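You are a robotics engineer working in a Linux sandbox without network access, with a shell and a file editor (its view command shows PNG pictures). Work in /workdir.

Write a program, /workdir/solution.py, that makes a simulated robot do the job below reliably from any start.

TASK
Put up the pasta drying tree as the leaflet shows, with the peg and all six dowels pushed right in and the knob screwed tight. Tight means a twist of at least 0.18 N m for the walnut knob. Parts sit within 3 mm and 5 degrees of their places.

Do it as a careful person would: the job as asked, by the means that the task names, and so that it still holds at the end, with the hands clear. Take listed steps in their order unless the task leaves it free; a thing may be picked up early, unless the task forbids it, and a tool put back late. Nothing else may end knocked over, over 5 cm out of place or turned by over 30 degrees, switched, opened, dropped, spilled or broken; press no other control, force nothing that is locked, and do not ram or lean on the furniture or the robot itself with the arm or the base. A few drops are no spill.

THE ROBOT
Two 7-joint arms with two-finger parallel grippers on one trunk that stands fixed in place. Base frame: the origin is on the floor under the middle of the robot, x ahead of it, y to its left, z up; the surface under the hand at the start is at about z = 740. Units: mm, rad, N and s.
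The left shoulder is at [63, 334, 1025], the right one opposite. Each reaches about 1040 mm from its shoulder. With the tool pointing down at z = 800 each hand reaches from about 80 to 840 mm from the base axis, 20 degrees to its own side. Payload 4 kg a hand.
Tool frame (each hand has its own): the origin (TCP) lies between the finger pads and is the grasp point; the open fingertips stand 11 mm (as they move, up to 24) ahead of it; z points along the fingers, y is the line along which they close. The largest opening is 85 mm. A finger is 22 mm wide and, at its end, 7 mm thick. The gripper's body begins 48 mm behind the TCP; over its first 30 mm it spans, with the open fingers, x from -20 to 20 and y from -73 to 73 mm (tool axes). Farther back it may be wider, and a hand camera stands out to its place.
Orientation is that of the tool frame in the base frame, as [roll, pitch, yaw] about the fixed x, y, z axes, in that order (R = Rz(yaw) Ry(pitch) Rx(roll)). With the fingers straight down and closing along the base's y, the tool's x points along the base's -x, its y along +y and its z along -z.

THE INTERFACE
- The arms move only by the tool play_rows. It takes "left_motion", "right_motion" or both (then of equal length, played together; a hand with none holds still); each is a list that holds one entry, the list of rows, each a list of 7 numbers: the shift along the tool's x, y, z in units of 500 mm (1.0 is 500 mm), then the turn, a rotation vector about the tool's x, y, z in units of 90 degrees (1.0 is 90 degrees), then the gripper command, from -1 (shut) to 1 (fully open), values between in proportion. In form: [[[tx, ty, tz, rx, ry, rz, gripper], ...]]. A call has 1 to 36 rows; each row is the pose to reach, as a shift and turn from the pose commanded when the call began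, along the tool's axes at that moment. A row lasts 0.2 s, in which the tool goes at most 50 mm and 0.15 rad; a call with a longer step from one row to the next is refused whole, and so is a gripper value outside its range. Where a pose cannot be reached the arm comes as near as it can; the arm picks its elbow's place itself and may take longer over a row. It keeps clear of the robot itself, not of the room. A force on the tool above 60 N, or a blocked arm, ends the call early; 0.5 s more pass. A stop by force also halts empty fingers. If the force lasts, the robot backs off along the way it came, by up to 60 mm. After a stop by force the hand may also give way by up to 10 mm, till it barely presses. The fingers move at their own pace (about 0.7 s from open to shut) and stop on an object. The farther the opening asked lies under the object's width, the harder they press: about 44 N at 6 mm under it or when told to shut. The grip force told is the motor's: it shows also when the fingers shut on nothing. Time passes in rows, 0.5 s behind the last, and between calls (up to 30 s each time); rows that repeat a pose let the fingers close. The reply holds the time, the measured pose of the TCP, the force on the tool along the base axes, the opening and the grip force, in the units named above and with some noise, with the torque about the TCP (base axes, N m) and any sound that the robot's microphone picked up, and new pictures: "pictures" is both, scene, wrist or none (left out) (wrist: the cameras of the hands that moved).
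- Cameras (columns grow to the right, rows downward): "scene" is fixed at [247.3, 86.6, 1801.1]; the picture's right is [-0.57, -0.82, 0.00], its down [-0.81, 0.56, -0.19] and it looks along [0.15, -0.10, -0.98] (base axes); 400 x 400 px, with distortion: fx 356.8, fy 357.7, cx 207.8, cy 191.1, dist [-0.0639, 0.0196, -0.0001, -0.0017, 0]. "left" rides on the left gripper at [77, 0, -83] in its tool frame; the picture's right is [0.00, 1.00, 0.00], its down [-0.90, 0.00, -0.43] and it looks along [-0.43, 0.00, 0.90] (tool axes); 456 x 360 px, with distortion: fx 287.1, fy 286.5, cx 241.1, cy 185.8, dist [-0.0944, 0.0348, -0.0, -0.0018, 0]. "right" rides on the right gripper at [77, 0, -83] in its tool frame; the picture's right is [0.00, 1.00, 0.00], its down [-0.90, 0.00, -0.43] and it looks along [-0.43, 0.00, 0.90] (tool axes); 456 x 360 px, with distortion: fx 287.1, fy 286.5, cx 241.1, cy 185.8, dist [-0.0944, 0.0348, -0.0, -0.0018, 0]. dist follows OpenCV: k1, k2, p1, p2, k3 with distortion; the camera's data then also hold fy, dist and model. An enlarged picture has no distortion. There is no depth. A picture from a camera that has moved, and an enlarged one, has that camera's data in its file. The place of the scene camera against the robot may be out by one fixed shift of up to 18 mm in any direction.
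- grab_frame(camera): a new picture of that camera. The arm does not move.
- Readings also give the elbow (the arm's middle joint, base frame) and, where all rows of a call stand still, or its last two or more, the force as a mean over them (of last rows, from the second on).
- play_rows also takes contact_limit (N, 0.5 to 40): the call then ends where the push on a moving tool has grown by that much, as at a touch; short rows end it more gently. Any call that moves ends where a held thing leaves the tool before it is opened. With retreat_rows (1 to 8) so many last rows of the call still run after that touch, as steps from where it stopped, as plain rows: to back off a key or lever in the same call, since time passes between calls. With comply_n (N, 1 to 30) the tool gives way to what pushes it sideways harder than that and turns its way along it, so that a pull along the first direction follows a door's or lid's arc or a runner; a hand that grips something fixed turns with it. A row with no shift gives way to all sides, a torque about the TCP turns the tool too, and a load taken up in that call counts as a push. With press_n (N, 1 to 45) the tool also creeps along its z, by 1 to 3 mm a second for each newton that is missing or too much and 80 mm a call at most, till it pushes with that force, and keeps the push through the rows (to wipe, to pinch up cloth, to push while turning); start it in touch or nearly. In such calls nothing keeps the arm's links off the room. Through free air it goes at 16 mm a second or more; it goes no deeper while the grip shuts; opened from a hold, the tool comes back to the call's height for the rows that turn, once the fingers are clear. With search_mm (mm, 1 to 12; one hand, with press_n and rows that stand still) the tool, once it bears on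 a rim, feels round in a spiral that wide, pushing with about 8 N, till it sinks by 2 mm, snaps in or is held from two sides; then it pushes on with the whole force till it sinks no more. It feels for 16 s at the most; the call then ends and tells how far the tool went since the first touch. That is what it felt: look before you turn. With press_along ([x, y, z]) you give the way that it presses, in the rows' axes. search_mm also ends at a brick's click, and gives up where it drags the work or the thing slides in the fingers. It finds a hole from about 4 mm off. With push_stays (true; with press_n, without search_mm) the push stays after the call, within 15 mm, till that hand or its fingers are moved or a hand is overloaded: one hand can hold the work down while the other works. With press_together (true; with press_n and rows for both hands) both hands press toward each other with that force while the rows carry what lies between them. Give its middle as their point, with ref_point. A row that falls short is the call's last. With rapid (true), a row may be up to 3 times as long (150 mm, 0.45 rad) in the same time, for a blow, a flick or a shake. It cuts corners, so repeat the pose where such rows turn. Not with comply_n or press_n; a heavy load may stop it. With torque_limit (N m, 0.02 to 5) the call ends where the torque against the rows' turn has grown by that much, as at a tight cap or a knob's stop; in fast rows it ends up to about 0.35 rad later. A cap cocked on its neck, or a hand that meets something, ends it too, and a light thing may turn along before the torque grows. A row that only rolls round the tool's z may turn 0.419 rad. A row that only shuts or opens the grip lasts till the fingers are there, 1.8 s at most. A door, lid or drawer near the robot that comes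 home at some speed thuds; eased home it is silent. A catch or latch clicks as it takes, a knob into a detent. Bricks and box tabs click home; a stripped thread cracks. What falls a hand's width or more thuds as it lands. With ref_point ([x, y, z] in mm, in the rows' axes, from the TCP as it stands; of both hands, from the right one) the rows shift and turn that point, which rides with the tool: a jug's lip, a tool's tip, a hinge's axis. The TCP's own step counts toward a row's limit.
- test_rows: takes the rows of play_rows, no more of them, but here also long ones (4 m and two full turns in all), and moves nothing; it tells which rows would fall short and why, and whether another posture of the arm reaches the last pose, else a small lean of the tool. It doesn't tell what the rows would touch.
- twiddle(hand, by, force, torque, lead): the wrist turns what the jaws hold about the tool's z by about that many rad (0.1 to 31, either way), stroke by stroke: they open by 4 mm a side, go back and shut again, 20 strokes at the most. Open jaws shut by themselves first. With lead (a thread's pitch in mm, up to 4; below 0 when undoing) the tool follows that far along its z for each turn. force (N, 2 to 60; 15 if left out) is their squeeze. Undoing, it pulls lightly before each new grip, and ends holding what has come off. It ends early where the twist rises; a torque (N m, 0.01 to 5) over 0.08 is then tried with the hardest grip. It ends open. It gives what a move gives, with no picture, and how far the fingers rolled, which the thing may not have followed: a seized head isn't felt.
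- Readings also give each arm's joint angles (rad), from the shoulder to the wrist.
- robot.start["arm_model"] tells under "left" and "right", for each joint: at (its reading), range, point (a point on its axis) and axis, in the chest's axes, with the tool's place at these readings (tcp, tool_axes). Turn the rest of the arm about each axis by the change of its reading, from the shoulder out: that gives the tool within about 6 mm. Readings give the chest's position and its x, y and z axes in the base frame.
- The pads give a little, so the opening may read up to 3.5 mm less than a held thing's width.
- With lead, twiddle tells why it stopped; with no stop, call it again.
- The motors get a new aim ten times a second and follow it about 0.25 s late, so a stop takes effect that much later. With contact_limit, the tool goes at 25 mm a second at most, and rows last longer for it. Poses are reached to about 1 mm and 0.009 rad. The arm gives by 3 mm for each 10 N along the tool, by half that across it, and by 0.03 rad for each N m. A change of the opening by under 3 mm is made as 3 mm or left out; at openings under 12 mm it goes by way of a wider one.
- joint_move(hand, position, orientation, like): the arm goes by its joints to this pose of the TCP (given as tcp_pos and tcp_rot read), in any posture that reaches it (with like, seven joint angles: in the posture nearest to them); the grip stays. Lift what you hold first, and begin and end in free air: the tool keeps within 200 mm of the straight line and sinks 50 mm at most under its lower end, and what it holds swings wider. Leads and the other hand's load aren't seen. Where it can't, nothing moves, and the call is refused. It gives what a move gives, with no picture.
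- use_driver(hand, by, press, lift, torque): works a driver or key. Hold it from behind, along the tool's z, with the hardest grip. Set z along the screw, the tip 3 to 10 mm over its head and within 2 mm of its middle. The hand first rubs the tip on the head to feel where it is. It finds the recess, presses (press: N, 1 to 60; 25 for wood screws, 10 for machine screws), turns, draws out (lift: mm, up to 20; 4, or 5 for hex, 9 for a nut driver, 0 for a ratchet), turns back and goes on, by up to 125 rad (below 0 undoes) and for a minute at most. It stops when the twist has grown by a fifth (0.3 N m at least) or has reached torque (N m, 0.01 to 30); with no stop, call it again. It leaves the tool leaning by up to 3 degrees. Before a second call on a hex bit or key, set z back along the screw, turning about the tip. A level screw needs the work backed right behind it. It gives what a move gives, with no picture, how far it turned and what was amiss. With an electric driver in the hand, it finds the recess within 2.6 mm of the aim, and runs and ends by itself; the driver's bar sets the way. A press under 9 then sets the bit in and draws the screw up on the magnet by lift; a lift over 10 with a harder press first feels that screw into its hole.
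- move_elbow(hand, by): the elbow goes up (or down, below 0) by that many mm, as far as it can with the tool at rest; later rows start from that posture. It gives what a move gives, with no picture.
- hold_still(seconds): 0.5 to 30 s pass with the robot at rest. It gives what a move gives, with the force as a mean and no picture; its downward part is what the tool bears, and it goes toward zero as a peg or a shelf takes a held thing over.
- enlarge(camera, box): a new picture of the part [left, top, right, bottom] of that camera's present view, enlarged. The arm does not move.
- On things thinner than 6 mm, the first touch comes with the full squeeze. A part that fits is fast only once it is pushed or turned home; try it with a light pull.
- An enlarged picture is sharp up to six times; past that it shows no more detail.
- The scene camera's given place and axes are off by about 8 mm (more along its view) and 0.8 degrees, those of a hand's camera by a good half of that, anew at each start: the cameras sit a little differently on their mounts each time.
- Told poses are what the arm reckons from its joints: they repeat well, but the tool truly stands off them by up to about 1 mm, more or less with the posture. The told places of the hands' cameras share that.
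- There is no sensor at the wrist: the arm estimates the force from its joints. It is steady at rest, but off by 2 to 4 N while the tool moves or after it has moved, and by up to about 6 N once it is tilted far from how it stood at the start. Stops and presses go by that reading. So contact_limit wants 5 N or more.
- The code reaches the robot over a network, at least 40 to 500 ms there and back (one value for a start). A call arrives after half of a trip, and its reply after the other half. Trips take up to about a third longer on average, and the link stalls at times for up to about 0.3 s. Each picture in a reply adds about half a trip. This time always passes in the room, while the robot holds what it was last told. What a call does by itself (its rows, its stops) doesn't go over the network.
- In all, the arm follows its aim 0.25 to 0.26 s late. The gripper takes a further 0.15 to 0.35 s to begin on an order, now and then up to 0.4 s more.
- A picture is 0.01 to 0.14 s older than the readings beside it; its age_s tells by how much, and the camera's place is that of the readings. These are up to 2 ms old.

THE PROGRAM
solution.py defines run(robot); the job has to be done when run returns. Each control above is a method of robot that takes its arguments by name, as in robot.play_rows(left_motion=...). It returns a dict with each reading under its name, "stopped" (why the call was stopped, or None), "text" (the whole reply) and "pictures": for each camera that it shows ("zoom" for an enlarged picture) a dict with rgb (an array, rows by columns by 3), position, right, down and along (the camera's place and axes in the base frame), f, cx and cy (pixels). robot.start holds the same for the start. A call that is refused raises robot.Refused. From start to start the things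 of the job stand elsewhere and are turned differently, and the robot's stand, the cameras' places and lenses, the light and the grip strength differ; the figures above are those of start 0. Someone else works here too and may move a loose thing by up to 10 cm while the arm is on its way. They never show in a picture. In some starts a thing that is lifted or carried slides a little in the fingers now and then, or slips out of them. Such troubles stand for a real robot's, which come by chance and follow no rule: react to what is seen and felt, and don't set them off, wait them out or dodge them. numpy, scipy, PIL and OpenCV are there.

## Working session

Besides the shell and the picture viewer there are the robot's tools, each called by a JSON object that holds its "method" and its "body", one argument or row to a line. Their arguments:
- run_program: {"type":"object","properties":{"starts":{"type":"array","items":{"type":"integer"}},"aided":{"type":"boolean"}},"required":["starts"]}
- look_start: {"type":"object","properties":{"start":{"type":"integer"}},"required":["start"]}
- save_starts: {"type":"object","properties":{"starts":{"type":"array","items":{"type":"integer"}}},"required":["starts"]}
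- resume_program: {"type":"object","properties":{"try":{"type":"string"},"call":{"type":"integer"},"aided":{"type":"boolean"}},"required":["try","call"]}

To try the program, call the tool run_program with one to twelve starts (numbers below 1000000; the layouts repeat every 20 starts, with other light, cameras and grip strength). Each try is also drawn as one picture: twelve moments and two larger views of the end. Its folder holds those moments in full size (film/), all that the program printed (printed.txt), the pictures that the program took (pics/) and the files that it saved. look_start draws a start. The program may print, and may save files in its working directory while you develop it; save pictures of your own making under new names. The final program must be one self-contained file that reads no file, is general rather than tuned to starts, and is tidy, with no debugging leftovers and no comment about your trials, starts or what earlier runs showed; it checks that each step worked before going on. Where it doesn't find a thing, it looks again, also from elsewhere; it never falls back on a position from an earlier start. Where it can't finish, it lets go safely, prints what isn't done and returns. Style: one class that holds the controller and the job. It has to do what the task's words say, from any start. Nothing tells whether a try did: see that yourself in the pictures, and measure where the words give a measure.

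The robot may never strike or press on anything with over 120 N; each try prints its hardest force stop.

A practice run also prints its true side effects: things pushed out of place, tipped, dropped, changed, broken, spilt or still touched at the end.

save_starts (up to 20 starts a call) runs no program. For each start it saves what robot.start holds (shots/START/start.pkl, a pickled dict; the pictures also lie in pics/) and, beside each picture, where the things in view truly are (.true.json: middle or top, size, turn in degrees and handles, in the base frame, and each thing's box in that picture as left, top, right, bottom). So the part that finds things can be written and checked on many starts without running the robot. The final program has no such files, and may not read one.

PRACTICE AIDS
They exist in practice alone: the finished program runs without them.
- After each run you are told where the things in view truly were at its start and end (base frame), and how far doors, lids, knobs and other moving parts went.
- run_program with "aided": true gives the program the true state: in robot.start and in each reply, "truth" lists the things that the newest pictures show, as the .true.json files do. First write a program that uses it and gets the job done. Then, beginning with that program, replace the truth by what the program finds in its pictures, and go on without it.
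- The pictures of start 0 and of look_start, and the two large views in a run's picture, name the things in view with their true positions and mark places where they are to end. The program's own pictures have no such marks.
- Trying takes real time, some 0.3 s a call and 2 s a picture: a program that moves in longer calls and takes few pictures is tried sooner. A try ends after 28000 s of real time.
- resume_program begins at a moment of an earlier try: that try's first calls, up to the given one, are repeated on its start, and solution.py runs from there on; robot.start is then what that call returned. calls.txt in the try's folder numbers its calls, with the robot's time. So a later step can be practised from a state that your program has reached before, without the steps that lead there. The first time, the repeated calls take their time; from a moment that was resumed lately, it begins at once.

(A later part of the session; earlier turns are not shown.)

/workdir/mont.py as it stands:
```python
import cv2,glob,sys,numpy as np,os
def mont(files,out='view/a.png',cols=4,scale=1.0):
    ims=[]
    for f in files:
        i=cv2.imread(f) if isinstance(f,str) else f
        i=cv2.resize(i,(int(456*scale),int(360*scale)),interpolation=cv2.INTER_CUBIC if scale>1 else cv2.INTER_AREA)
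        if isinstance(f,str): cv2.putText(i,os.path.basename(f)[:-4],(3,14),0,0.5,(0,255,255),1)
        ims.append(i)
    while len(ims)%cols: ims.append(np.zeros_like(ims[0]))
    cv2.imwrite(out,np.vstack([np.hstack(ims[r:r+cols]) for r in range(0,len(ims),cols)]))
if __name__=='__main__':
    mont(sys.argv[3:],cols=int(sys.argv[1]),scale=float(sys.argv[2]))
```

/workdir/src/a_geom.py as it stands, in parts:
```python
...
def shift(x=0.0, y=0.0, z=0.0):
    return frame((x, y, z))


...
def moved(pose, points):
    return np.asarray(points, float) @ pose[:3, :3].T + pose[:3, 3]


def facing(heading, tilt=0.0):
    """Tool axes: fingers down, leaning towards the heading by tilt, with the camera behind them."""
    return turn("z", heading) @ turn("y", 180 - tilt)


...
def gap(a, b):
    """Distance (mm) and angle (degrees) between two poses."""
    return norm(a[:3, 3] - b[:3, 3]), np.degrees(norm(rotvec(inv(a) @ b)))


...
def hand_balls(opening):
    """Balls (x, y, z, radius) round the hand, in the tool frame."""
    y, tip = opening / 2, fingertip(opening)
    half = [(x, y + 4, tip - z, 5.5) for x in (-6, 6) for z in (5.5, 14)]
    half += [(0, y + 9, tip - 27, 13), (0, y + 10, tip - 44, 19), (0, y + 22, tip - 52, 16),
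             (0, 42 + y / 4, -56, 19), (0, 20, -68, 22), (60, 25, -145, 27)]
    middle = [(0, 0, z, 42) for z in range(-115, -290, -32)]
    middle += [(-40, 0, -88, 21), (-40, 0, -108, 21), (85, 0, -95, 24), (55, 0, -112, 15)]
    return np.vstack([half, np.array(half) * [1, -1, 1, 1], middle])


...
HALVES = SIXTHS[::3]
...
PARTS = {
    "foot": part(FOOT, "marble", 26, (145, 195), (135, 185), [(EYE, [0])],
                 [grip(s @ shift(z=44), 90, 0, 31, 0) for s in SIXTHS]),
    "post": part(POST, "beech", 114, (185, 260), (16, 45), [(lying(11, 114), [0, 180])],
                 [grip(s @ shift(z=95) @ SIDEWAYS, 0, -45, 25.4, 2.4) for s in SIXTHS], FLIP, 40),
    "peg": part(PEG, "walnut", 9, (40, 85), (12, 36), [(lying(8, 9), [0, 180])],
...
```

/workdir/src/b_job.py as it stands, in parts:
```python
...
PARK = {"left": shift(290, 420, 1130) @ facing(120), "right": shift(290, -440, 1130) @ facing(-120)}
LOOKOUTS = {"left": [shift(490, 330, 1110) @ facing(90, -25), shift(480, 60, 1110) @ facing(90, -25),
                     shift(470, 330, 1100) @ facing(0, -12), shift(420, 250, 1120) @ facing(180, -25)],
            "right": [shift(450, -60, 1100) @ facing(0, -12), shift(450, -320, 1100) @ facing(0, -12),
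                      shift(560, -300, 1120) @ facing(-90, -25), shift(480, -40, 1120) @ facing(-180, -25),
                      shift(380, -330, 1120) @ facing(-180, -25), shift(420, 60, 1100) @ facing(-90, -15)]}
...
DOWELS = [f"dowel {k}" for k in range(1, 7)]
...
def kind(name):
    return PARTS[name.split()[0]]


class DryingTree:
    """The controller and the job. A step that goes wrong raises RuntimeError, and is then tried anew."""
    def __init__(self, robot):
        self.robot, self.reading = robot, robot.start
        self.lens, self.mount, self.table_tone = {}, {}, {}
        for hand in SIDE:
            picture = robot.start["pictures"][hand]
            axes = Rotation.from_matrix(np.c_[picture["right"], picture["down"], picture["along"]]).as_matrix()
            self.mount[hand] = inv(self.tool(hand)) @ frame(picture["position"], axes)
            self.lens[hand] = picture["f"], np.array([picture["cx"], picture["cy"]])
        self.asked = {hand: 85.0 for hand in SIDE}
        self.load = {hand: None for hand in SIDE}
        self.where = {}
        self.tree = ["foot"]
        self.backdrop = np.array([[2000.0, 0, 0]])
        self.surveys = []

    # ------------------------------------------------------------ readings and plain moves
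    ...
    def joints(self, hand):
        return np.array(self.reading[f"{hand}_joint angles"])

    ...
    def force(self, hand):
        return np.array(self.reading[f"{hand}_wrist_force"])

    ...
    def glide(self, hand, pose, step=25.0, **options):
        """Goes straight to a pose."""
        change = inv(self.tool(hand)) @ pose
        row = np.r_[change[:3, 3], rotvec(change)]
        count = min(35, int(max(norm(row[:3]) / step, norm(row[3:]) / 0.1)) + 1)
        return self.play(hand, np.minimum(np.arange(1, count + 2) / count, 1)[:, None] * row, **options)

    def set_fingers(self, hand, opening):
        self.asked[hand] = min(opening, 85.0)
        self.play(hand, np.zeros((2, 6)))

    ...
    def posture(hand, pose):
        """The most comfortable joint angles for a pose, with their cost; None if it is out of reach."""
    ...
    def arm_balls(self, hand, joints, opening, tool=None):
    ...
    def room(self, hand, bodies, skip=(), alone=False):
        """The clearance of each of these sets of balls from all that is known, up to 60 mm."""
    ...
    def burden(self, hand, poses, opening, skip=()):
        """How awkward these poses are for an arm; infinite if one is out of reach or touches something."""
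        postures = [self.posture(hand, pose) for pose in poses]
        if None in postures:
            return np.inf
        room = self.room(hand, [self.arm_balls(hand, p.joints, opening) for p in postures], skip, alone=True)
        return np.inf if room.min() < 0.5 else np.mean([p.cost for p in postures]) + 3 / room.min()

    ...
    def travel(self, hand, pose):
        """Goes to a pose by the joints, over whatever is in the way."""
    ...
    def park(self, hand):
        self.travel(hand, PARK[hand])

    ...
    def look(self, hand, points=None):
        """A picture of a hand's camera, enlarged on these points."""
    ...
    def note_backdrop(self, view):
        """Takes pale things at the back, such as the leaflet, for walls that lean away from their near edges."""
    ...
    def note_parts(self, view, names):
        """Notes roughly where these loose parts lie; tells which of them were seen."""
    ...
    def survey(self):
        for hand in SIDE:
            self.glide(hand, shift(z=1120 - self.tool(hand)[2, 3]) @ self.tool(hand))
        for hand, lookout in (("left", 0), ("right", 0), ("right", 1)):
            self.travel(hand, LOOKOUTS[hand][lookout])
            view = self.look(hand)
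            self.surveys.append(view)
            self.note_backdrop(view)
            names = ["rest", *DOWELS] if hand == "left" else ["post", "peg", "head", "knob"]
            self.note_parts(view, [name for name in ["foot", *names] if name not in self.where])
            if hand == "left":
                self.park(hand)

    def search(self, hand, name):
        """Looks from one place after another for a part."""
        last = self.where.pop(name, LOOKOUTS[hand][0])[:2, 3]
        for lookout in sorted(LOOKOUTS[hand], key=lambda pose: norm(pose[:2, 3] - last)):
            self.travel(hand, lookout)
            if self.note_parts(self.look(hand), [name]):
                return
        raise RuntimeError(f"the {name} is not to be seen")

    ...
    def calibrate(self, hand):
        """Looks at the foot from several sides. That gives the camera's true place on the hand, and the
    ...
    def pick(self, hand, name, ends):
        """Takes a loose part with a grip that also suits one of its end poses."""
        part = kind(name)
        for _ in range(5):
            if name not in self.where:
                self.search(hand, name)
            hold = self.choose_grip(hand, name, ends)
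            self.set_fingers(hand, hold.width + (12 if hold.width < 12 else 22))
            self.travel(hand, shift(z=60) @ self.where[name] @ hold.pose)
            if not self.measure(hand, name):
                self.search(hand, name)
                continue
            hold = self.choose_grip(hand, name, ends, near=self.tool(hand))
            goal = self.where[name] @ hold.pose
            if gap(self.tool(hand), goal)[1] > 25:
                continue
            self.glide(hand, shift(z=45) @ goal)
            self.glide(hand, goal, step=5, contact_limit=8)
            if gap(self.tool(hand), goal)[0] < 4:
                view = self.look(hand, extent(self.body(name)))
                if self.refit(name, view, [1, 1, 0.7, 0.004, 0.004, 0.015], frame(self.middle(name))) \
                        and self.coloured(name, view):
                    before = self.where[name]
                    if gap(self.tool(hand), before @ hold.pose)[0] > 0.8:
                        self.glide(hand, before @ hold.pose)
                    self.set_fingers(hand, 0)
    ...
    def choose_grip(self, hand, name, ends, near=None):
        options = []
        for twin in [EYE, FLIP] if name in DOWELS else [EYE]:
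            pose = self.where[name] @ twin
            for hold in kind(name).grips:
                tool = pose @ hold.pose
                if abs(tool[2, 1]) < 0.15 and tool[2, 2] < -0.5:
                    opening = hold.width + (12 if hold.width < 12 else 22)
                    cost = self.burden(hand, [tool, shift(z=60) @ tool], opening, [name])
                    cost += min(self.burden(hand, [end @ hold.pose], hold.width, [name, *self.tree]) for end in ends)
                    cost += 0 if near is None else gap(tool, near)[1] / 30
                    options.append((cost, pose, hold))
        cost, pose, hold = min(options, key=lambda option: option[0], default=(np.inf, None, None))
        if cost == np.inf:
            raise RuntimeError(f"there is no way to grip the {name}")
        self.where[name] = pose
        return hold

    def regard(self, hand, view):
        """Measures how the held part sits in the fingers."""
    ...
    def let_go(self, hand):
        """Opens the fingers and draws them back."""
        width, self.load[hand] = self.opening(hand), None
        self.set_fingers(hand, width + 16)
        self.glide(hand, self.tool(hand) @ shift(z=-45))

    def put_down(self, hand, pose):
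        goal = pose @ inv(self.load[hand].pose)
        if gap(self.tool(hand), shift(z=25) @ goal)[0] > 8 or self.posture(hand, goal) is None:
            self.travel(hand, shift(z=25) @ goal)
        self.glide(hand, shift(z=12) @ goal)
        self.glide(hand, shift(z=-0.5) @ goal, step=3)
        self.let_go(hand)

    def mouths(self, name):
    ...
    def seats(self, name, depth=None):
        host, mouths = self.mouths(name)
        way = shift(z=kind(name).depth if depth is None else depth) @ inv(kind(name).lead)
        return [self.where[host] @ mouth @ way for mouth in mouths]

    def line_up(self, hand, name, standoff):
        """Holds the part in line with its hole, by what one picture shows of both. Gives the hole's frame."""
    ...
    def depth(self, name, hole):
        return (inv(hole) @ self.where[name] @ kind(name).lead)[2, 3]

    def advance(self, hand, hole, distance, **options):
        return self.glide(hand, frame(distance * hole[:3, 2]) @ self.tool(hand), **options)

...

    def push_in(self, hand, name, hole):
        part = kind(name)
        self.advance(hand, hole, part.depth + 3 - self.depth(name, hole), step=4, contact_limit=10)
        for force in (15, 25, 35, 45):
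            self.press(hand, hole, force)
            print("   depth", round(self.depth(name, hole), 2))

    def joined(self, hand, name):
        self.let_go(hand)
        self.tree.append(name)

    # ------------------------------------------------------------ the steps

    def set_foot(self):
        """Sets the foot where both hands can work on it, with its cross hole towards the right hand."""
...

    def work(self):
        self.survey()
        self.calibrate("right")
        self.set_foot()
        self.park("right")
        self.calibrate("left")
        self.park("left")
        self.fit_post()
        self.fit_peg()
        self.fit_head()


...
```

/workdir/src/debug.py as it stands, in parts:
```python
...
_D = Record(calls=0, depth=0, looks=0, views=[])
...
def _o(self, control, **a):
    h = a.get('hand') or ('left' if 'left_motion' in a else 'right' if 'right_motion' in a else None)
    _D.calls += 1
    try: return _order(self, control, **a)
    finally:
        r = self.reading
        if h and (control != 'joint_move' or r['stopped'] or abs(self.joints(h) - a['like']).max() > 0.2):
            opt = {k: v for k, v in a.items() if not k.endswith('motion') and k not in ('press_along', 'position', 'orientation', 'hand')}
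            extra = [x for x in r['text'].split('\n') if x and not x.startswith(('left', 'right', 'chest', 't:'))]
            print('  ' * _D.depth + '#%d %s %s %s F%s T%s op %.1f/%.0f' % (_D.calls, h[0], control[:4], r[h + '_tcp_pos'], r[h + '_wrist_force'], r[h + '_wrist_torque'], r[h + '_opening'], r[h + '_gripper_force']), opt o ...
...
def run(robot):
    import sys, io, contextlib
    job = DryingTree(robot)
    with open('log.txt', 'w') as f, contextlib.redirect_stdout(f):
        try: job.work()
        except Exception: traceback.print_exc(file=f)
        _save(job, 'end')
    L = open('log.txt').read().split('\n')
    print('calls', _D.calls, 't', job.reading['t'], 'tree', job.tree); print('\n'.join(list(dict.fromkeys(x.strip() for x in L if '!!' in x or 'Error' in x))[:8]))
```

```bash
cd /workdir && R=runs/008_start7; ls $R/pics | grep png | tr '\n' ' '; python3 mont.py 4 1.0 $R/pics/006_zoom.png $R/pics/010_zoom.png $R/pics/013_zoom.png $R/o033.jpg $R/o069.jpg $R/o079.jpg $R/o100.jpg $R/film/$(ls $R/film | tail -1); ls $R/film
```

```text
000_left.png 000_right.png 000_scene.png 007_zoom.png 012_zoom.png 016_zoom.png 020_zoom.png 024_zoom.png 028_zoom.png 032_zoom.png 037_zoom.png 042_zoom.png 057_zoom.png 061_zoom.png 065_zoom.png 069_zoom.png 076_zoom.png 080_zoom.png 085_zoom.png 089_zoom.png 098_zoom.png 101_zoom.png 126_zoom.png 00_0s.png
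01_19s.png
02_37s.png
03_54s.png
04_80s.png
05_98s.png
06_122s.png
07_144s.png
08_176s.png
09_197s.png
10_235s.png
11_261s.png[ WARN:0@0.008] global loadsave.cpp:275 findDecoder imread_('runs/008_start7/pics/006_zoom.png'): can't open/read file: check file path/integrity
Traceback (most recent call last):
  File "/workdir/mont.py", line 12, in <module>
    mont(sys.argv[3:],cols=int(sys.argv[1]),scale=float(sys.argv[2]))
    ~~~~^^^^^^^^^^^^^^^^^^^^^^^^^^^^^^^^^^^^^^^^^^^^^^^^^^^^^^^^^^^^^
  File "/workdir/mont.py", line 6, in mont
    i=cv2.resize(i,(int(456*scale),int(360*scale)),interpolation=cv2.INTER_CUBIC if scale>1 else cv2.INTER_AREA)
cv2.error: OpenCV(4.12.0) /io/opencv/modules/imgproc/src/resize.cpp:4208: error: (-215:Assertion failed) !ssize.empty() in function 'resize'
```

View /workdir/view/a.png

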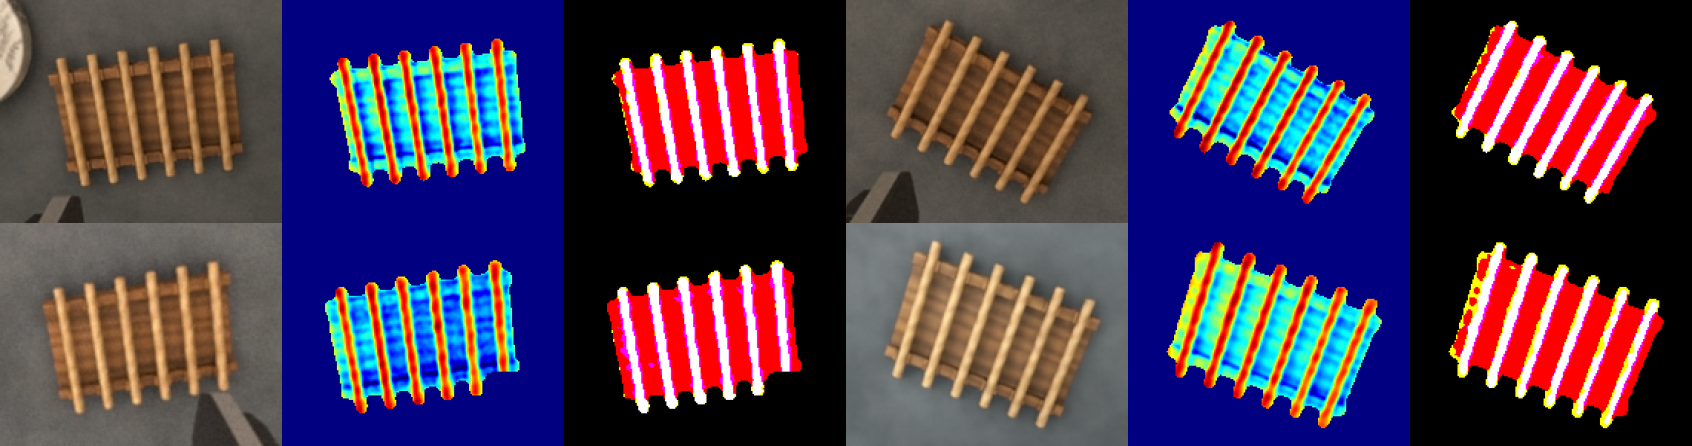

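```bash
cd /workdir && R=runs/008_start7; python3 mont.py 4 1.0 $R/pics/007_zoom.png $R/pics/012_zoom.png $R/pics/016_zoom.png $R/o033.jpg $R/o069.jpg $R/o079.jpg $R/o100.jpg $R/film/11_261s.png; sed -n 1,12p $R/calls.txt; tail -3 $R/calls.txt
```

```text
1 1.2 s play_rows
2 3.0 s play_rows
3 11.5 s joint_move
4 13.5 s joint_move
5 14.6 s hold_still
6 14.7 s enlarge
7 19.1 s joint_move
8 20.6 s joint_move
9 21.8 s hold_still
10 21.9 s enlarge
11 25.2 s joint_move
12 26.4 s hold_still
98 259.9 s joint_move
99 261.0 s hold_still
100 261.2 s enlarge
```

View /workdir/view/a.png

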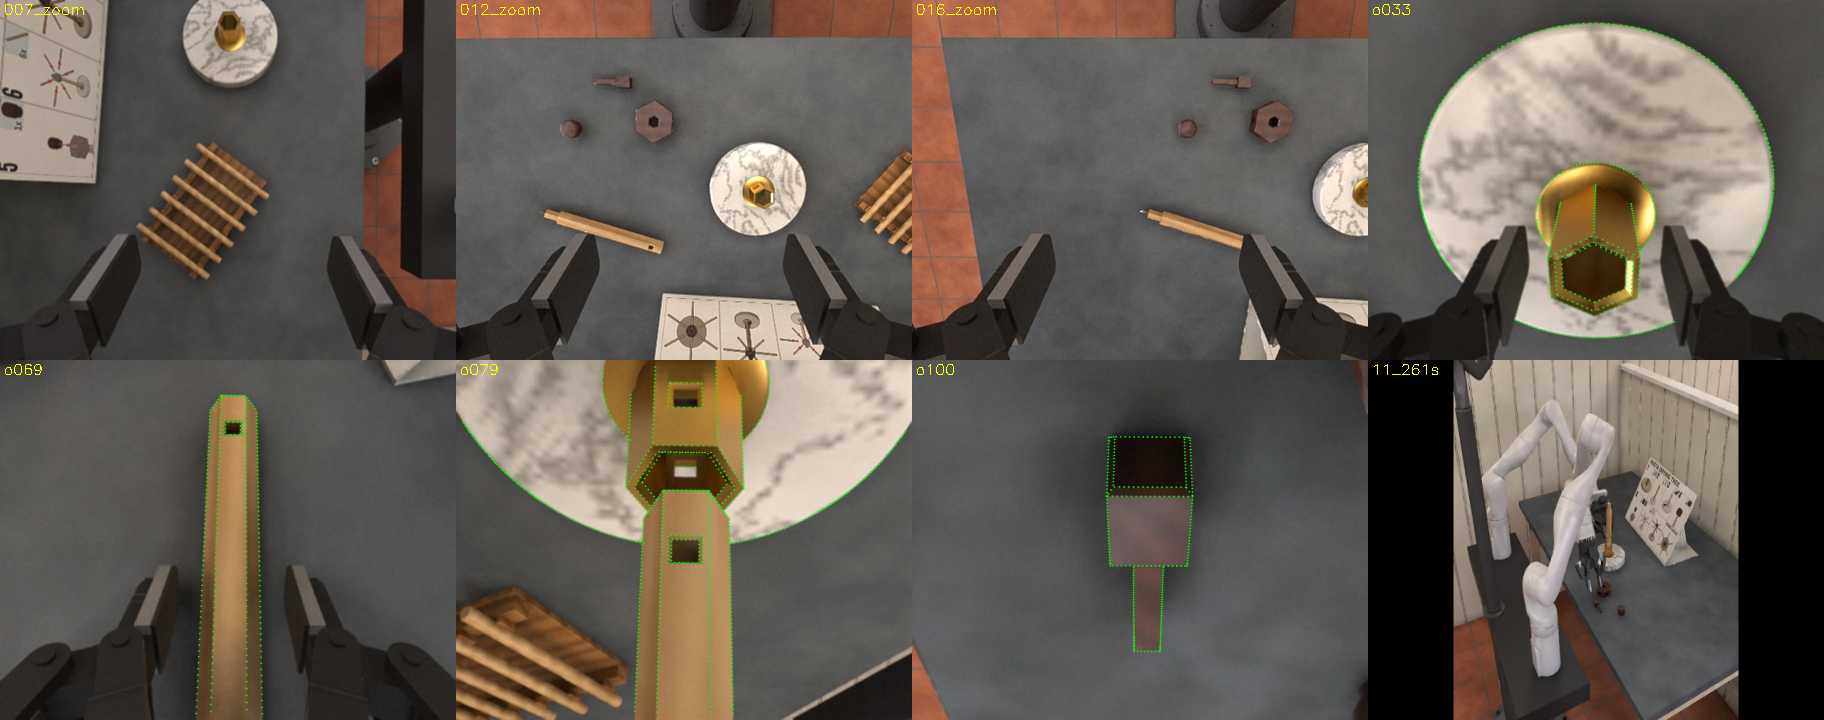

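```bash
cd /workdir && cat > st.py <<'E'
import pickle,time,sys,glob
exec(open('src/a_geom.py').read()); exec(open('src/b_job.py').read())
np.set_printoptions(precision=2,suppress=True,linewidth=200)
def load(f):
    j=DryingTree.__new__(DryingTree); j.__dict__.update(pickle.load(open(glob.glob(f)[0],'rb'))[0]); return j
E
python3 - <<'E'
from st import *
j=load('runs/008_start7/state_100*')
h=PARTS['peg'].grips[0]; t=j.where['peg']@h.pose
print(t,j.posture('right',t))
for p in (t,shift(z=60)@t):
  q=j.posture('right',p).joints; b=j.arm_balls('right',q,38); r=j.room('right',[x[None] for x in b],['peg'],True); k=r.argsort()[:3]; print(r[k],b[k],hand_balls(38)[np.minimum(k,32)])
for e in j.seats('peg'):
    p=j.posture('right',e@h.pose); print(p, j.burden('right',[e@h.pose],16,['peg','foot','post']))
print(j.where['post'])
E
```

```text
[[   0.03    1.     -0.02  332.67]
 [   0.87   -0.03   -0.5  -160.09]
 [  -0.5    -0.     -0.87  768.59]
 [   0.      0.      0.      1.  ]] namespace(joints=array([ 0.48,  0.87, -0.58,  1.92,  0.79,  1.13, -0.05]), cost=np.float64(0.0))
[-0.05  2.65  4.54] [[ 360.72 -159.25  771.67   13.  ]
 [ 362.   -150.82  786.41   19.  ]
 [ 355.53 -164.59  750.04    5.5 ]] [[  0.    28.    -3.57  13.  ]
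 [  0.    29.   -20.57  19.  ]
 [  6.    23.    17.93   5.5 ]]
[42.44 48.53 51.2 ] [[ 355.53 -164.59  810.04    5.5 ]
 [ 355.67 -160.36  817.41    5.5 ]
 [ 355.18 -174.99  816.02    5.5 ]] [[ 6.   23.   17.93  5.5 ]
 [ 6.   23.    9.43  5.5 ]
 [-6.   23.   17.93  5.5 ]]
namespace(joints=array([ 0.09,  0.97, -0.54,  1.39, -0.12,  0.87, -1.47]), cost=np.float64(0.0)) 0.0699229788141501
namespace(joints=array([ 0.82,  1.16, -0.48,  0.87,  0.84,  1.57,  0.72]), cost=np.float64(0.008479005906356663)) 0.07836131670657752
[[ -0.43  -0.91   0.01 506.51]
 [  0.9   -0.43  -0.03  49.61]
 [  0.03  -0.01   1.   721.66]
 [  0.     0.     0.     1.  ]]
```

```bash
cd /workdir && python3 - <<'E'
s=open('src/a_geom.py').read()
s=s.replace('''    half += [(0, y + 9, tip - 27, 13), (0, y + 10, tip - 44, 19), (0, y + 22, tip - 52, 16),
             (0, 42 + y / 4, -56, 19), (0, 20, -68, 22), (60, 25, -145, 27)]''','''    half += [(x, y + 7.5, tip - z, 8) for x in (-6, 6) for z in (23, 34)]
    half += [(x, y + 8, tip - 46, 10) for x in (-11, 11)]
    half += [(0, y + 21, tip - 53, 15), (0, 42 + y / 4, -56, 19), (0, 20, -68, 22), (60, 25, -145, 27)]''')
open('src/a_geom.py','w').write(s)
s=open('src/b_job.py').read()
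a=s.index('LOOKOUTS ='); b=s.index('RISES =')
s=s[:a]+'''LOOKOUTS = {hand: [shift(x, y, 1110) @ facing(heading, tilt) for x, y, heading, tilt in places] for hand, places in {
    "left": [(480, 330, 90, -14), (540, 230, 180, -28), (390, 250, 180, -14), (500, 180, 90, -14),
             (520, 420, 90, -14), (480, -20, 90, -14), (470, 330, 0, -12)],
    "right": [(390, -170, 180, -14), (540, -170, 180, -28), (450, -60, 0, -12), (560, -330, -90, -14),
              (400, -360, 180, -14), (500, -20, -90, -14), (450, -320, 0, -12)]}.items()}
'''+s[b:]
a=s.index('        for hand, lookout in (("left", 0)'); b=s.index('    def search')
s=s[:a]+'''        for hand, names in (("left", ["rest"]), ("right", ["foot", "post", "peg", "head", "knob"])):
            for count, lookout in enumerate(LOOKOUTS[hand]):
                if count < 2 or any(name not in self.where for name in names):
                    self.travel(hand, lookout)
                    view = self.look(hand)
                    self.note_backdrop(view)
                    self.note_parts(view, [name for name in names + DOWELS if name not in self.where])
            if hand == "left":
                self.park(hand)

'''+s[b:]
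s=s.replace("        self.surveys = []\n","        self.calibrated = set()\n")
s=s.replace("self.set_fingers(hand, hold.width + (12 if hold.width < 12 else 22))","self.set_fingers(hand, hold.opening)")
s=s.replace('''                    opening = hold.width + (12 if hold.width < 12 else 22)
                    cost = self.burden(hand, [tool, shift(z=60) @ tool], opening, [name])
                    cost += min(self.burden(hand, [end @ hold.pose], hold.width, [name, *self.tree]) for end in ends)
                    cost += 0 if near is None else gap(tool, near)[1] / 30
                    options.append((cost, pose, hold))
''','''                    cost = min(self.burden(hand, [end @ hold.pose], hold.width, [name, *self.tree]) for end in ends)
                    cost += 0 if near is None else gap(tool, near)[1] / 30
                    for play in (20, 11):
                        options.append((cost + self.burden(hand, [tool, shift(z=60) @ tool], hold.width + play, [name])
                                        + 6 / play, pose, Record(**vars(hold), opening=hold.width + play)))
''')
s=s.replace('''            self.glide(hand, shift(z=45) @ goal)
''','''            self.asked[hand] = hold.opening
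            self.glide(hand, shift(z=45) @ goal)
''')
a=s.index('    def push_in'); b=s.index('    def joined')
s=s[:a]+'''    def push_in(self, hand, name, hole):
        part = kind(name)
        self.advance(hand, hole, part.depth + 1.5 - self.depth(name, hole), step=4, contact_limit=8)
        for k in range(16):
            push = -self.force(hand) @ hole[:3, 2]
            print("   depth", round(self.depth(name, hole), 2), "push", round(push, 1))
            if push > (45 if name == "peg" or name in DOWELS else 18) or self.depth(name, hole) > part.depth + 4:
                break
            self.advance(hand, hole, 2, step=1)
        self.regard(hand, self.look(hand, moved(hole, [(x, y, z) for x in (-24, 24) for y in (-24, 24) for z in (-50, 30)])))
        print("   depth seen", round(self.depth(name, hole), 2))
        self.advance(hand, hole, -0.15 * push)

'''+s[b:]
s=s.replace('''        self.let_go(hand)
        self.tree.append(name)''','''        self.let_go(hand)
        self.tree.append(name)''')
a=s.index('    def work'); b=s.index('def run')
s=s[:a]+'''    def fit_knob(self):
        self.pick("right", "knob", self.seats("knob"))
        hole = self.line_up("right", "knob", 25)
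        self.advance("right", hole, 37, step=3, contact_limit=6)
        print("   depth", round(self.depth("knob", hole), 2))

    def work(self):
        if not self.calibrated:
            self.survey()
            self.calibrate("right")
            self.set_foot()
            self.park("right")
            self.calibrate("left")
            self.park("left")
            self.calibrated = {"left", "right"}
        for name in ("post", "peg", "head", "knob"):
            if name not in self.tree:
                getattr(self, "fit_" + name)()


'''+s[b:]
open('src/b_job.py','w').write(s)
s=open('src/debug.py').read()
s=s.replace('''    job = DryingTree(robot)
''','''    if 'STATE' in globals():
        job = DryingTree.__new__(DryingTree); d, _D.calls = pickle.loads(STATE); job.__dict__.update(d); job.robot = robot
        job.calibrated = getattr(job, 'calibrated', {'left', 'right'})
    else: job = DryingTree(robot)
''')
s=s.replace("try: job.work()","try: experiment(job) if 'experiment' in globals() else job.work()")
s=s.replace("opt = {k: v for k, v in a.items() if not k.endswith('motion') and k not in ('press_along', 'position', 'orientation', 'hand')}","opt = {k: np.round(v, 2).tolist() for k, v in a.items() if not k.endswith('motion') and k not in ('press_along', 'position', 'orientation', 'hand')}\n            if 'like' in a: opt['got'] = self.joints(h).round(2).tolist()")
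open('src/debug.py','w').write(s)
E
cat > build.py <<'E'
import sys,glob,base64
parts=['src/a_geom.py','src/b_job.py']
if 'final' not in sys.argv: parts.append('src/debug.py')
parts+= [a for a in sys.argv[1:] if a.endswith('.py')]
src='\n\n'.join(open(p).read() for p in parts)
for a in sys.argv[1:]:
    if a.endswith('.pkl'): src+='\nimport base64\nSTATE=base64.b64decode(%r)\n'%base64.b64encode(open(a,'rb').read())
open('solution.py','w').write(src)
exec(compile(src,'solution.py','exec'),{'__name__':'x'})
print('built',parts)
E
cat > e1.py <<'E'
def experiment(job):
    job.where['post']=job.where['foot']@shift(z=26)@min(HALVES,key=lambda h:gap(job.where['foot']@h,job.where['post'])[1])
    job.work()
E
python3 build.py e1.py runs/008_start7/state_087_fit_peg.pkl
```

```text
built ['src/a_geom.py', 'src/b_job.py', 'src/debug.py', 'e1.py']
```

{"method": "resume_program", "body": {
  "try": "008_start7",
  "call": 87
}}

```text
start 7: the program ran to its end; ended at 392 s after 95 calls; force stops 0; side effects: gk tree knob is still touched; picture: runs/009_start7/film.png
truly, at the start (base frame, mm): marble foot middle [507.0, 45.0, 773.0], turned 124.0 degrees; beech post middle [582.0, -229.0, 751.0], turned -18.0 degrees; walnut peg middle [331.0, -193.0, 748.0], turned 178.0 degrees; walnut head middle [393.0, -126.0, 753.0], turned 175.0 degrees; beech dowel middle [601.0, 411.0, 761.0], turned -36.0 degrees; beech dowel middle [581.0, 384.0, 761.0], turned -36.0 degrees; beech dowel middle [561.0, 356.0, 761.0], turned -36.0 degrees; beech dowel middle [541.0, 329.0, 761.0], turned -36.0 degrees; beech dowel middle [521.0, 301.0, 761.0], turned -36.0 degrees; beech dowel middle [501.0, 274.0, 761.0], turned -36.0 degrees; walnut knob middle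 [404.0, -261.0, 754.0], turned -126.0 degrees; dowel rest middle [551.0, 342.0, 750.0], turned -126.0 degrees; leaflet middle [827.0, 79.0, 873.0], turned -94.0 degrees
truly, at the end (base frame, mm): marble foot middle [507.0, 45.0, 773.0], turned 25.0 degrees; beech post middle [507.0, 45.0, 880.0], turned -155.0 degrees; walnut head middle [507.0, 45.0, 969.0], turned -155.0 degrees; beech dowel middle [601.0, 411.0, 761.0], turned -36.0 degrees; beech dowel middle [581.0, 384.0, 761.0], turned -36.0 degrees; beech dowel middle [561.0, 356.0, 761.0], turned -36.0 degrees; beech dowel middle [541.0, 329.0, 761.0], turned -36.0 degrees; beech dowel middle [521.0, 301.0, 761.0], turned -36.0 degrees; beech dowel middle [501.0, 274.0, 761.0], turned -36.0 degrees; walnut knob middle [404.0, -261.0, 784.0], turned -126.0 degrees
calls 182 t 391.5 tree ['foot', 'post', 'peg', 'head']
!! joint_move was refused: it found no way there; nothing moved
raise RuntimeError(f"{control} was refused: {refusal}") from None
RuntimeError: joint_move was refused: it found no way there; nothing moved
```

```bash
cd /workdir; grep -v '^  File\|^    [a-z~^]' runs/009_start7/log.txt | cut -c1-200 | head -120
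```

```text
> fit_peg() #87
  > steady(left, .., 22) #87
    #88 l play [290.0, 420.0, 1129.9] F[2.3, -1.1, -0.1] T[-0.02, 0.39, -0.15] op 46.4/0 
    > travel(left, [514.3 113.  869.6]) #88
      #89 l join [290.1, 419.5, 1249.7] F[-0.2, -0.2, -1.1] T[-0.06, -0.05, 0.05] op 46.4/0 {'like': [-2.56, 0.17, -2.44, 1.31, 0.12, 1.96, 1.21], 'got': [-2.41, 0.16, -2.22, 1.28, 0.14, 1.95, 1.28]}
    #92 l play [508.5, 57.2, 848.8] F[0.6, 0.9, 0.8] T[0.2, 0.26, 0.24] op 46.4/0 {'contact_limit': 8}
    #93 l play [508.3, 57.4, 849.0] F[-1.9, 1.7, 0.6] T[0.11, 0.33, 0.24] op 22.0/39 
  > pick(right, peg, ..) #93
    #94 r play [527.6, 0.7, 838.3] F[1.7, 0.4, 1.5] T[-0.12, -0.04, 0.37] op 36.0/0 
    > travel(right, [ 329.4 -163.5  828.7]) #94
    #101 r play [332.5, -159.6, 813.7] F[1.3, 0.3, 1.1] T[0.01, -0.08, -0.04] op 36.0/0 
    #102 r play [333.1, -159.8, 768.3] F[2.0, 0.7, 2.0] T[-0.06, -0.05, -0.1] op 36.0/0 {'contact_limit': 8}
    #105 r play [333.1, -159.8, 768.5] F[2.0, 0.6, 2.0] T[-0.05, -0.04, -0.09] op 16.0/39 
    #106 r play [333.0, -160.3, 798.7] F[2.2, 0.9, -0.1] T[-0.27, 0.04, -0.29] op 16.0/38 
  > line_up(right, peg, 8) #106
    > travel(right, [552.7 -51.9 808.1]) #106
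    #110 r play [543.4, -34.2, 807.8] F[2.5, -0.8, 1.6] T[-0.04, 0.09, 0.2] op 16.0/39 
    #113 r play [544.3, -33.8, 807.8] F[1.9, -0.7, 1.4] T[0.02, -0.03, 0.19] op 16.0/39 
  > push_in(right, peg, [514.1  31.3 787.4]) #113
    #114 r play [540.3, -24.7, 807.6] F[2.4, -2.3, 1.7] T[0.21, 0.1, 0.38] op 16.0/39 {'contact_limit': 8} stopped in row 6 (right hand): the force on the tool changed by as much as was asked; the com
   depth 1.96 push 3.1
    #115 r play [540.1, -24.6, 807.8] F[2.4, -4.5, 1.9] T[0.06, -0.08, 0.33] op 16.0/39 
   depth 2.07 push 5.1
    #116 r play [537.8, -21.4, 808.1] F[2.0, -0.1, 1.3] T[-0.11, -0.02, 0.36] op 16.0/39 
   depth 6.1 push 0.9
    #117 r play [537.7, -18.9, 807.9] F[1.6, -2.0, 0.8] T[0.25, 0.05, 0.26] op 16.0/38 
   depth 8.46 push 2.5
    #118 r play [537.0, -17.9, 808.0] F[2.4, -1.3, 2.3] T[0.11, 0.02, 0.27] op 16.0/39 
   depth 9.66 push 2.2
    #119 r play [536.4, -16.3, 807.8] F[2.4, -2.6, 1.8] T[0.28, 0.03, 0.31] op 16.0/39 
   depth 11.36 push 3.4
    #120 r play [535.3, -14.2, 807.7] F[1.5, -1.4, 1.9] T[0.08, -0.1, 0.38] op 16.0/39 
   depth 13.73 push 1.9
    #121 r play [534.5, -12.5, 807.6] F[1.4, -2.0, 1.2] T[0.2, -0.07, 0.33] op 16.0/39 
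   depth 15.61 push 2.4
    #122 r play [533.7, -10.3, 807.8] F[2.0, -2.0, 0.2] T[0.34, 0.0, 0.32] op 16.0/39 
   depth 17.94 push 2.6
    #123 r play [533.2, -9.0, 807.8] F[2.1, -1.9, 1.2] T[0.28, 0.03, 0.37] op 16.0/38 
   depth 19.33 push 2.6
    #124 r play [531.8, -6.5, 807.6] F[2.5, -1.4, 1.4] T[0.22, 0.06, 0.33] op 16.0/38 
   depth 22.19 push 2.3
    #125 r play [531.5, -5.5, 807.5] F[2.9, -2.1, 1.3] T[0.19, 0.19, 0.45] op 16.0/39 
   depth 23.22 push 3.1
    #126 r play [530.1, -2.9, 807.7] F[1.7, -1.5, 0.9] T[0.28, 0.08, 0.32] op 16.0/39 
   depth 26.17 push 2.1
    #127 r play [529.6, -1.7, 807.6] F[2.6, -1.6, 0.7] T[0.25, 0.18, 0.4] op 16.0/39 
   depth 27.47 push 2.5
    #128 r play [529.5, -1.3, 807.7] F[3.0, -3.4, 0.7] T[0.21, 0.15, 0.44] op 16.0/38 
   depth 27.83 push 4.3
    #129 r play [527.7, 2.5, 807.9] F[3.1, -1.1, 2.4] T[0.21, 0.14, 0.5] op 16.0/39 
   depth 32.08 push 2.3
    #130 r play [527.3, 3.7, 807.7] F[2.3, -1.5, 0.9] T[0.2, 0.13, 0.52] op 16.0/39 
   depth seen 33.38
    #133 r play [527.3, 3.7, 807.7] F[2.2, -1.3, 1.0] T[0.22, 0.14, 0.52] op 16.0/38 
  > let_go(right) #133
    #134 r play [527.3, 3.7, 807.7] F[2.8, -1.1, 1.2] T[0.22, 0.14, 0.48] op 32.0/0 
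    #135 r play [536.5, -16.9, 847.0] F[1.2, 0.9, -0.4] T[-0.02, 0.14, 0.11] op 32.0/0 
  > let_go(left) #135
    #136 l play [508.2, 57.4, 848.9] F[0.3, 0.4, 0.3] T[0.1, 0.24, 0.25] op 38.0/0 
    #137 l play [512.3, 99.9, 864.4] F[0.0, -0.1, -0.5] T[-0.02, -0.04, 0.3] op 38.0/0 
  > travel(left, [ 290.  420. 1130.]) #137
    #139 l join [290.1, 419.9, 1249.4] F[0.8, -1.3, 0.0] T[0.17, 0.11, 0.0] op 38.0/0 {'like': [-2.54, 0.16, -2.42, 1.3, 0.12, 1.96, 1.21], 'got': [-2.39, 0.16, -2.21, 1.28, 0.14, 1.95, 1.28]}
> fit_head() #140
  > pick(right, head, ..) #140
    #141 r play [536.7, -17.0, 846.7] F[1.7, 0.6, 0.7] T[0.0, 0.08, 0.11] op 78.4/0 
    > travel(right, [ 390.5 -128.1  825.9]) #141
    #145 r play [393.4, -125.1, 811.0] F[2.2, -0.3, 0.7] T[0.05, 0.05, 0.02] op 78.4/0 
    #146 r play [394.5, -125.8, 766.0] F[2.2, 1.0, 2.6] T[-0.06, 0.18, 0.18] op 78.4/0 {'contact_limit': 8}
    #149 r play [394.0, -125.1, 766.0] F[1.6, 0.5, 0.1] T[0.04, 0.1, 0.17] op 78.4/0 
    #150 r play [393.9, -125.1, 765.9] F[1.7, 0.5, 0.2] T[0.04, 0.1, 0.17] op 58.0/38 
    #151 r play [393.2, -124.8, 796.0] F[1.8, -0.6, -1.5] T[0.02, 0.06, 0.0] op 58.0/39 
  > line_up(right, head, 60) #151
    > travel(right, [ 506.9   45.2 1088. ]) #151
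    #154 r play [507.1, 44.5, 1067.5] F[2.2, -0.4, 0.5] T[0.05, 0.15, 0.2] op 58.0/39 
    #157 r play [507.1, 44.5, 1067.9] F[1.8, 0.1, -0.4] T[-0.09, 0.2, 0.14] op 58.0/39 
  > push_in(right, head, [506.8  45.4 981.9]) #157
    #158 r play [506.5, 45.3, 982.4] F[0.5, -0.2, 4.5] T[0.02, -0.05, 0.07] op 58.0/39 {'contact_limit': 8}
   depth 25.58 push 4.5
    #159 r play [506.4, 45.6, 982.4] F[0.2, -0.7, 7.2] T[0.12, -0.05, 0.01] op 58.0/39 
   depth 25.58 push 7.2
    #160 r play [506.5, 45.8, 982.4] F[2.1, -0.5, 9.8] T[-0.05, 0.26, 0.01] op 58.0/39 
   depth 25.58 push 9.8
    #161 r play [506.5, 45.7, 982.4] F[1.2, -1.2, 11.4] T[-0.02, 0.23, -0.01] op 58.0/39 
   depth 25.58 push 11.4
    #162 r play [506.7, 45.9, 982.1] F[1.0, -1.3, 14.0] T[-0.05, 0.26, 0.0] op 58.0/38 
   depth 25.88 push 14.0
    #163 r play [506.7, 45.8, 982.1] F[0.8, -1.6, 16.8] T[-0.07, 0.28, 0.0] op 58.0/39 
   depth 25.88 push 16.8
    #164 r play [506.9, 45.9, 982.0] F[0.7, -1.8, 19.4] T[-0.1, 0.3, 0.01] op 58.0/39 
   depth 25.98 push 19.4
   depth seen 25.85
    #167 r play [507.0, 45.7, 982.0] F[1.0, -1.4, 15.3] T[-0.07, 0.25, 0.0] op 58.0/39 
  > let_go(right) #167
    #168 r play [506.9, 45.6, 982.0] F[1.5, 0.5, 0.3] T[-0.13, -0.02, -0.01] op 74.4/0 
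    #169 r play [506.4, 44.5, 1017.4] F[1.7, 0.2, 0.3] T[0.0, 0.11, 0.11] op 74.4/0 
> fit_knob() #169
  > pick(right, knob, ..) #169
    #170 r play [505.9, 44.9, 1017.5] F[2.0, 1.7, 1.6] T[-0.2, 0.09, 0.03] op 50.4/0 
    > travel(right, [ 400.8 -262.5  830.3]) #170
    #176 r play [404.3, -260.2, 815.5] F[2.3, -0.5, 1.3] T[-0.07, 0.09, 0.17] op 50.4/0 
    #177 r play [404.7, -261.0, 771.3] F[1.9, -0.5, 2.3] T[0.07, 0.11, 0.19] op 50.4/0 {'contact_limit': 8}
    #180 r play [405.0, -261.1, 771.4] F[2.4, -0.4, 1.8] T[0.07, 0.19, 0.16] op 29.6/39 
    #181 r play [404.7, -261.0, 800.7] F[1.4, -0.1, -0.3] T[0.07, 0.05, 0.15] op 29.6/38 
  > line_up(right, knob, 25) #181
    > travel(right, [ 507.    45.1 1069.6]) #181
      #182 r join [404.7, -261.0, 800.7] F[1.4, -0.1, -0.3] T[0.07, 0.05, 0.15] op 29.6/38 {'like': [0.62, 0.76, -0.32, 0.51, 0.23, 1.88, 0.17], 'got': [-0.32, 0.65, -0.73, 2.13, 0.75, 0.63, 0.78]}
      !! joint_move was refused: it found no way there; nothing moved
    !! joint_move was refused: it found no way there; nothing moved
  !! joint_move was refused: it found no way there; nothing moved
Traceback (most recent call last):
RuntimeError: joint_move was refused: it found no way there; nothing moved
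```

```bash
cd /workdir && R=runs/009_start7; grep 'fit #' $R/log.txt | cut -c1-150; grep -m1 'stopped in row' $R/log.txt | cut -c130-; ls $R/*.jpg | tr '\n' ' '; python3 mont.py 4 1.0 $R/o104.jpg $R/o112.jpg $R/o132.jpg $R/o148.jpg $R/o156.jpg $R/o166.jpg $R/o179.jpg $R/film/$(ls $R/film | tail -1)
```

```text
    fit #100 peg True score 0.82 at [ 331.8 -192.6  747.8] moved [ 3.3  3.4 -0.3] rot [ 0.1  0.  -0.2]
    fit #104 peg True score 0.74 at [ 331.9 -192.5  747.9] moved [0.1 0.1 0.1] rot [0.1 0.  0. ]
    fit #112 peg True score 0.65 at [530.1  -4.5 787.5] moved [0.  0.1 0.2] rot [ 0.3  0.  -0.1]
    fit #112 foot True score 0.72 at [507.7  45.4 766.4] moved [-0.3 -0.3 -0.3] rot [-0.1  0.  -0.3]
    fit #132 peg True score 0.56 at [513.6  33.6 787.2] moved [ 0.   0.  -0.3] rot [-0.2 -0.1  0. ]
    fit #144 head True score 0.80 at [ 394.  -125.2  753.2] moved [3.4 2.9 0.2] rot [-0.  -0.   3.3]
    fit #148 head True score 0.85 at [ 393.8 -125.3  753.1] moved [-0.1 -0.1 -0. ] rot [-0.  -0.1  0. ]
    fit #156 head True score 0.83 at [ 507.2   44.7 1054.8] moved [ 0.   0.3 -0.3] rot [0.  0.1 0. ]
    fit #156 post True score 0.86 at [506.8  45.7 880.4] moved [-0.8  0.3 -0.3] rot [0.  0.2 0.2]
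    fit #166 head True score 0.83 at [507.1  46.  969.1] moved [-0.  -0.1  0.1] rot [0.1 0.3 0. ]
    fit #175 knob True score 0.63 at [ 404.9 -260.7  754.6] moved [4.1 1.8 0.6] rot [0.  0.  0.3]
    fit #179 knob True score 0.63 at [ 404.7 -260.7  754.9] moved [-0.2  0.   0.2] rot [-0.   0.1 -0. ]
t hand): the force on the tool changed by as much as was asked; the commanded pose now lies on the row's line, as far along as the tool got
runs/009_start7/o100.jpg runs/009_start7/o104.jpg runs/009_start7/o112.jpg runs/009_start7/o132.jpg runs/009_start7/o144.jpg runs/009_start7/o148.jpg runs/009_start7/o156.jpg runs/009_start7/o166.jpg runs/009_start7/o175.jpg runs/009_start7/o179.jpg 
```

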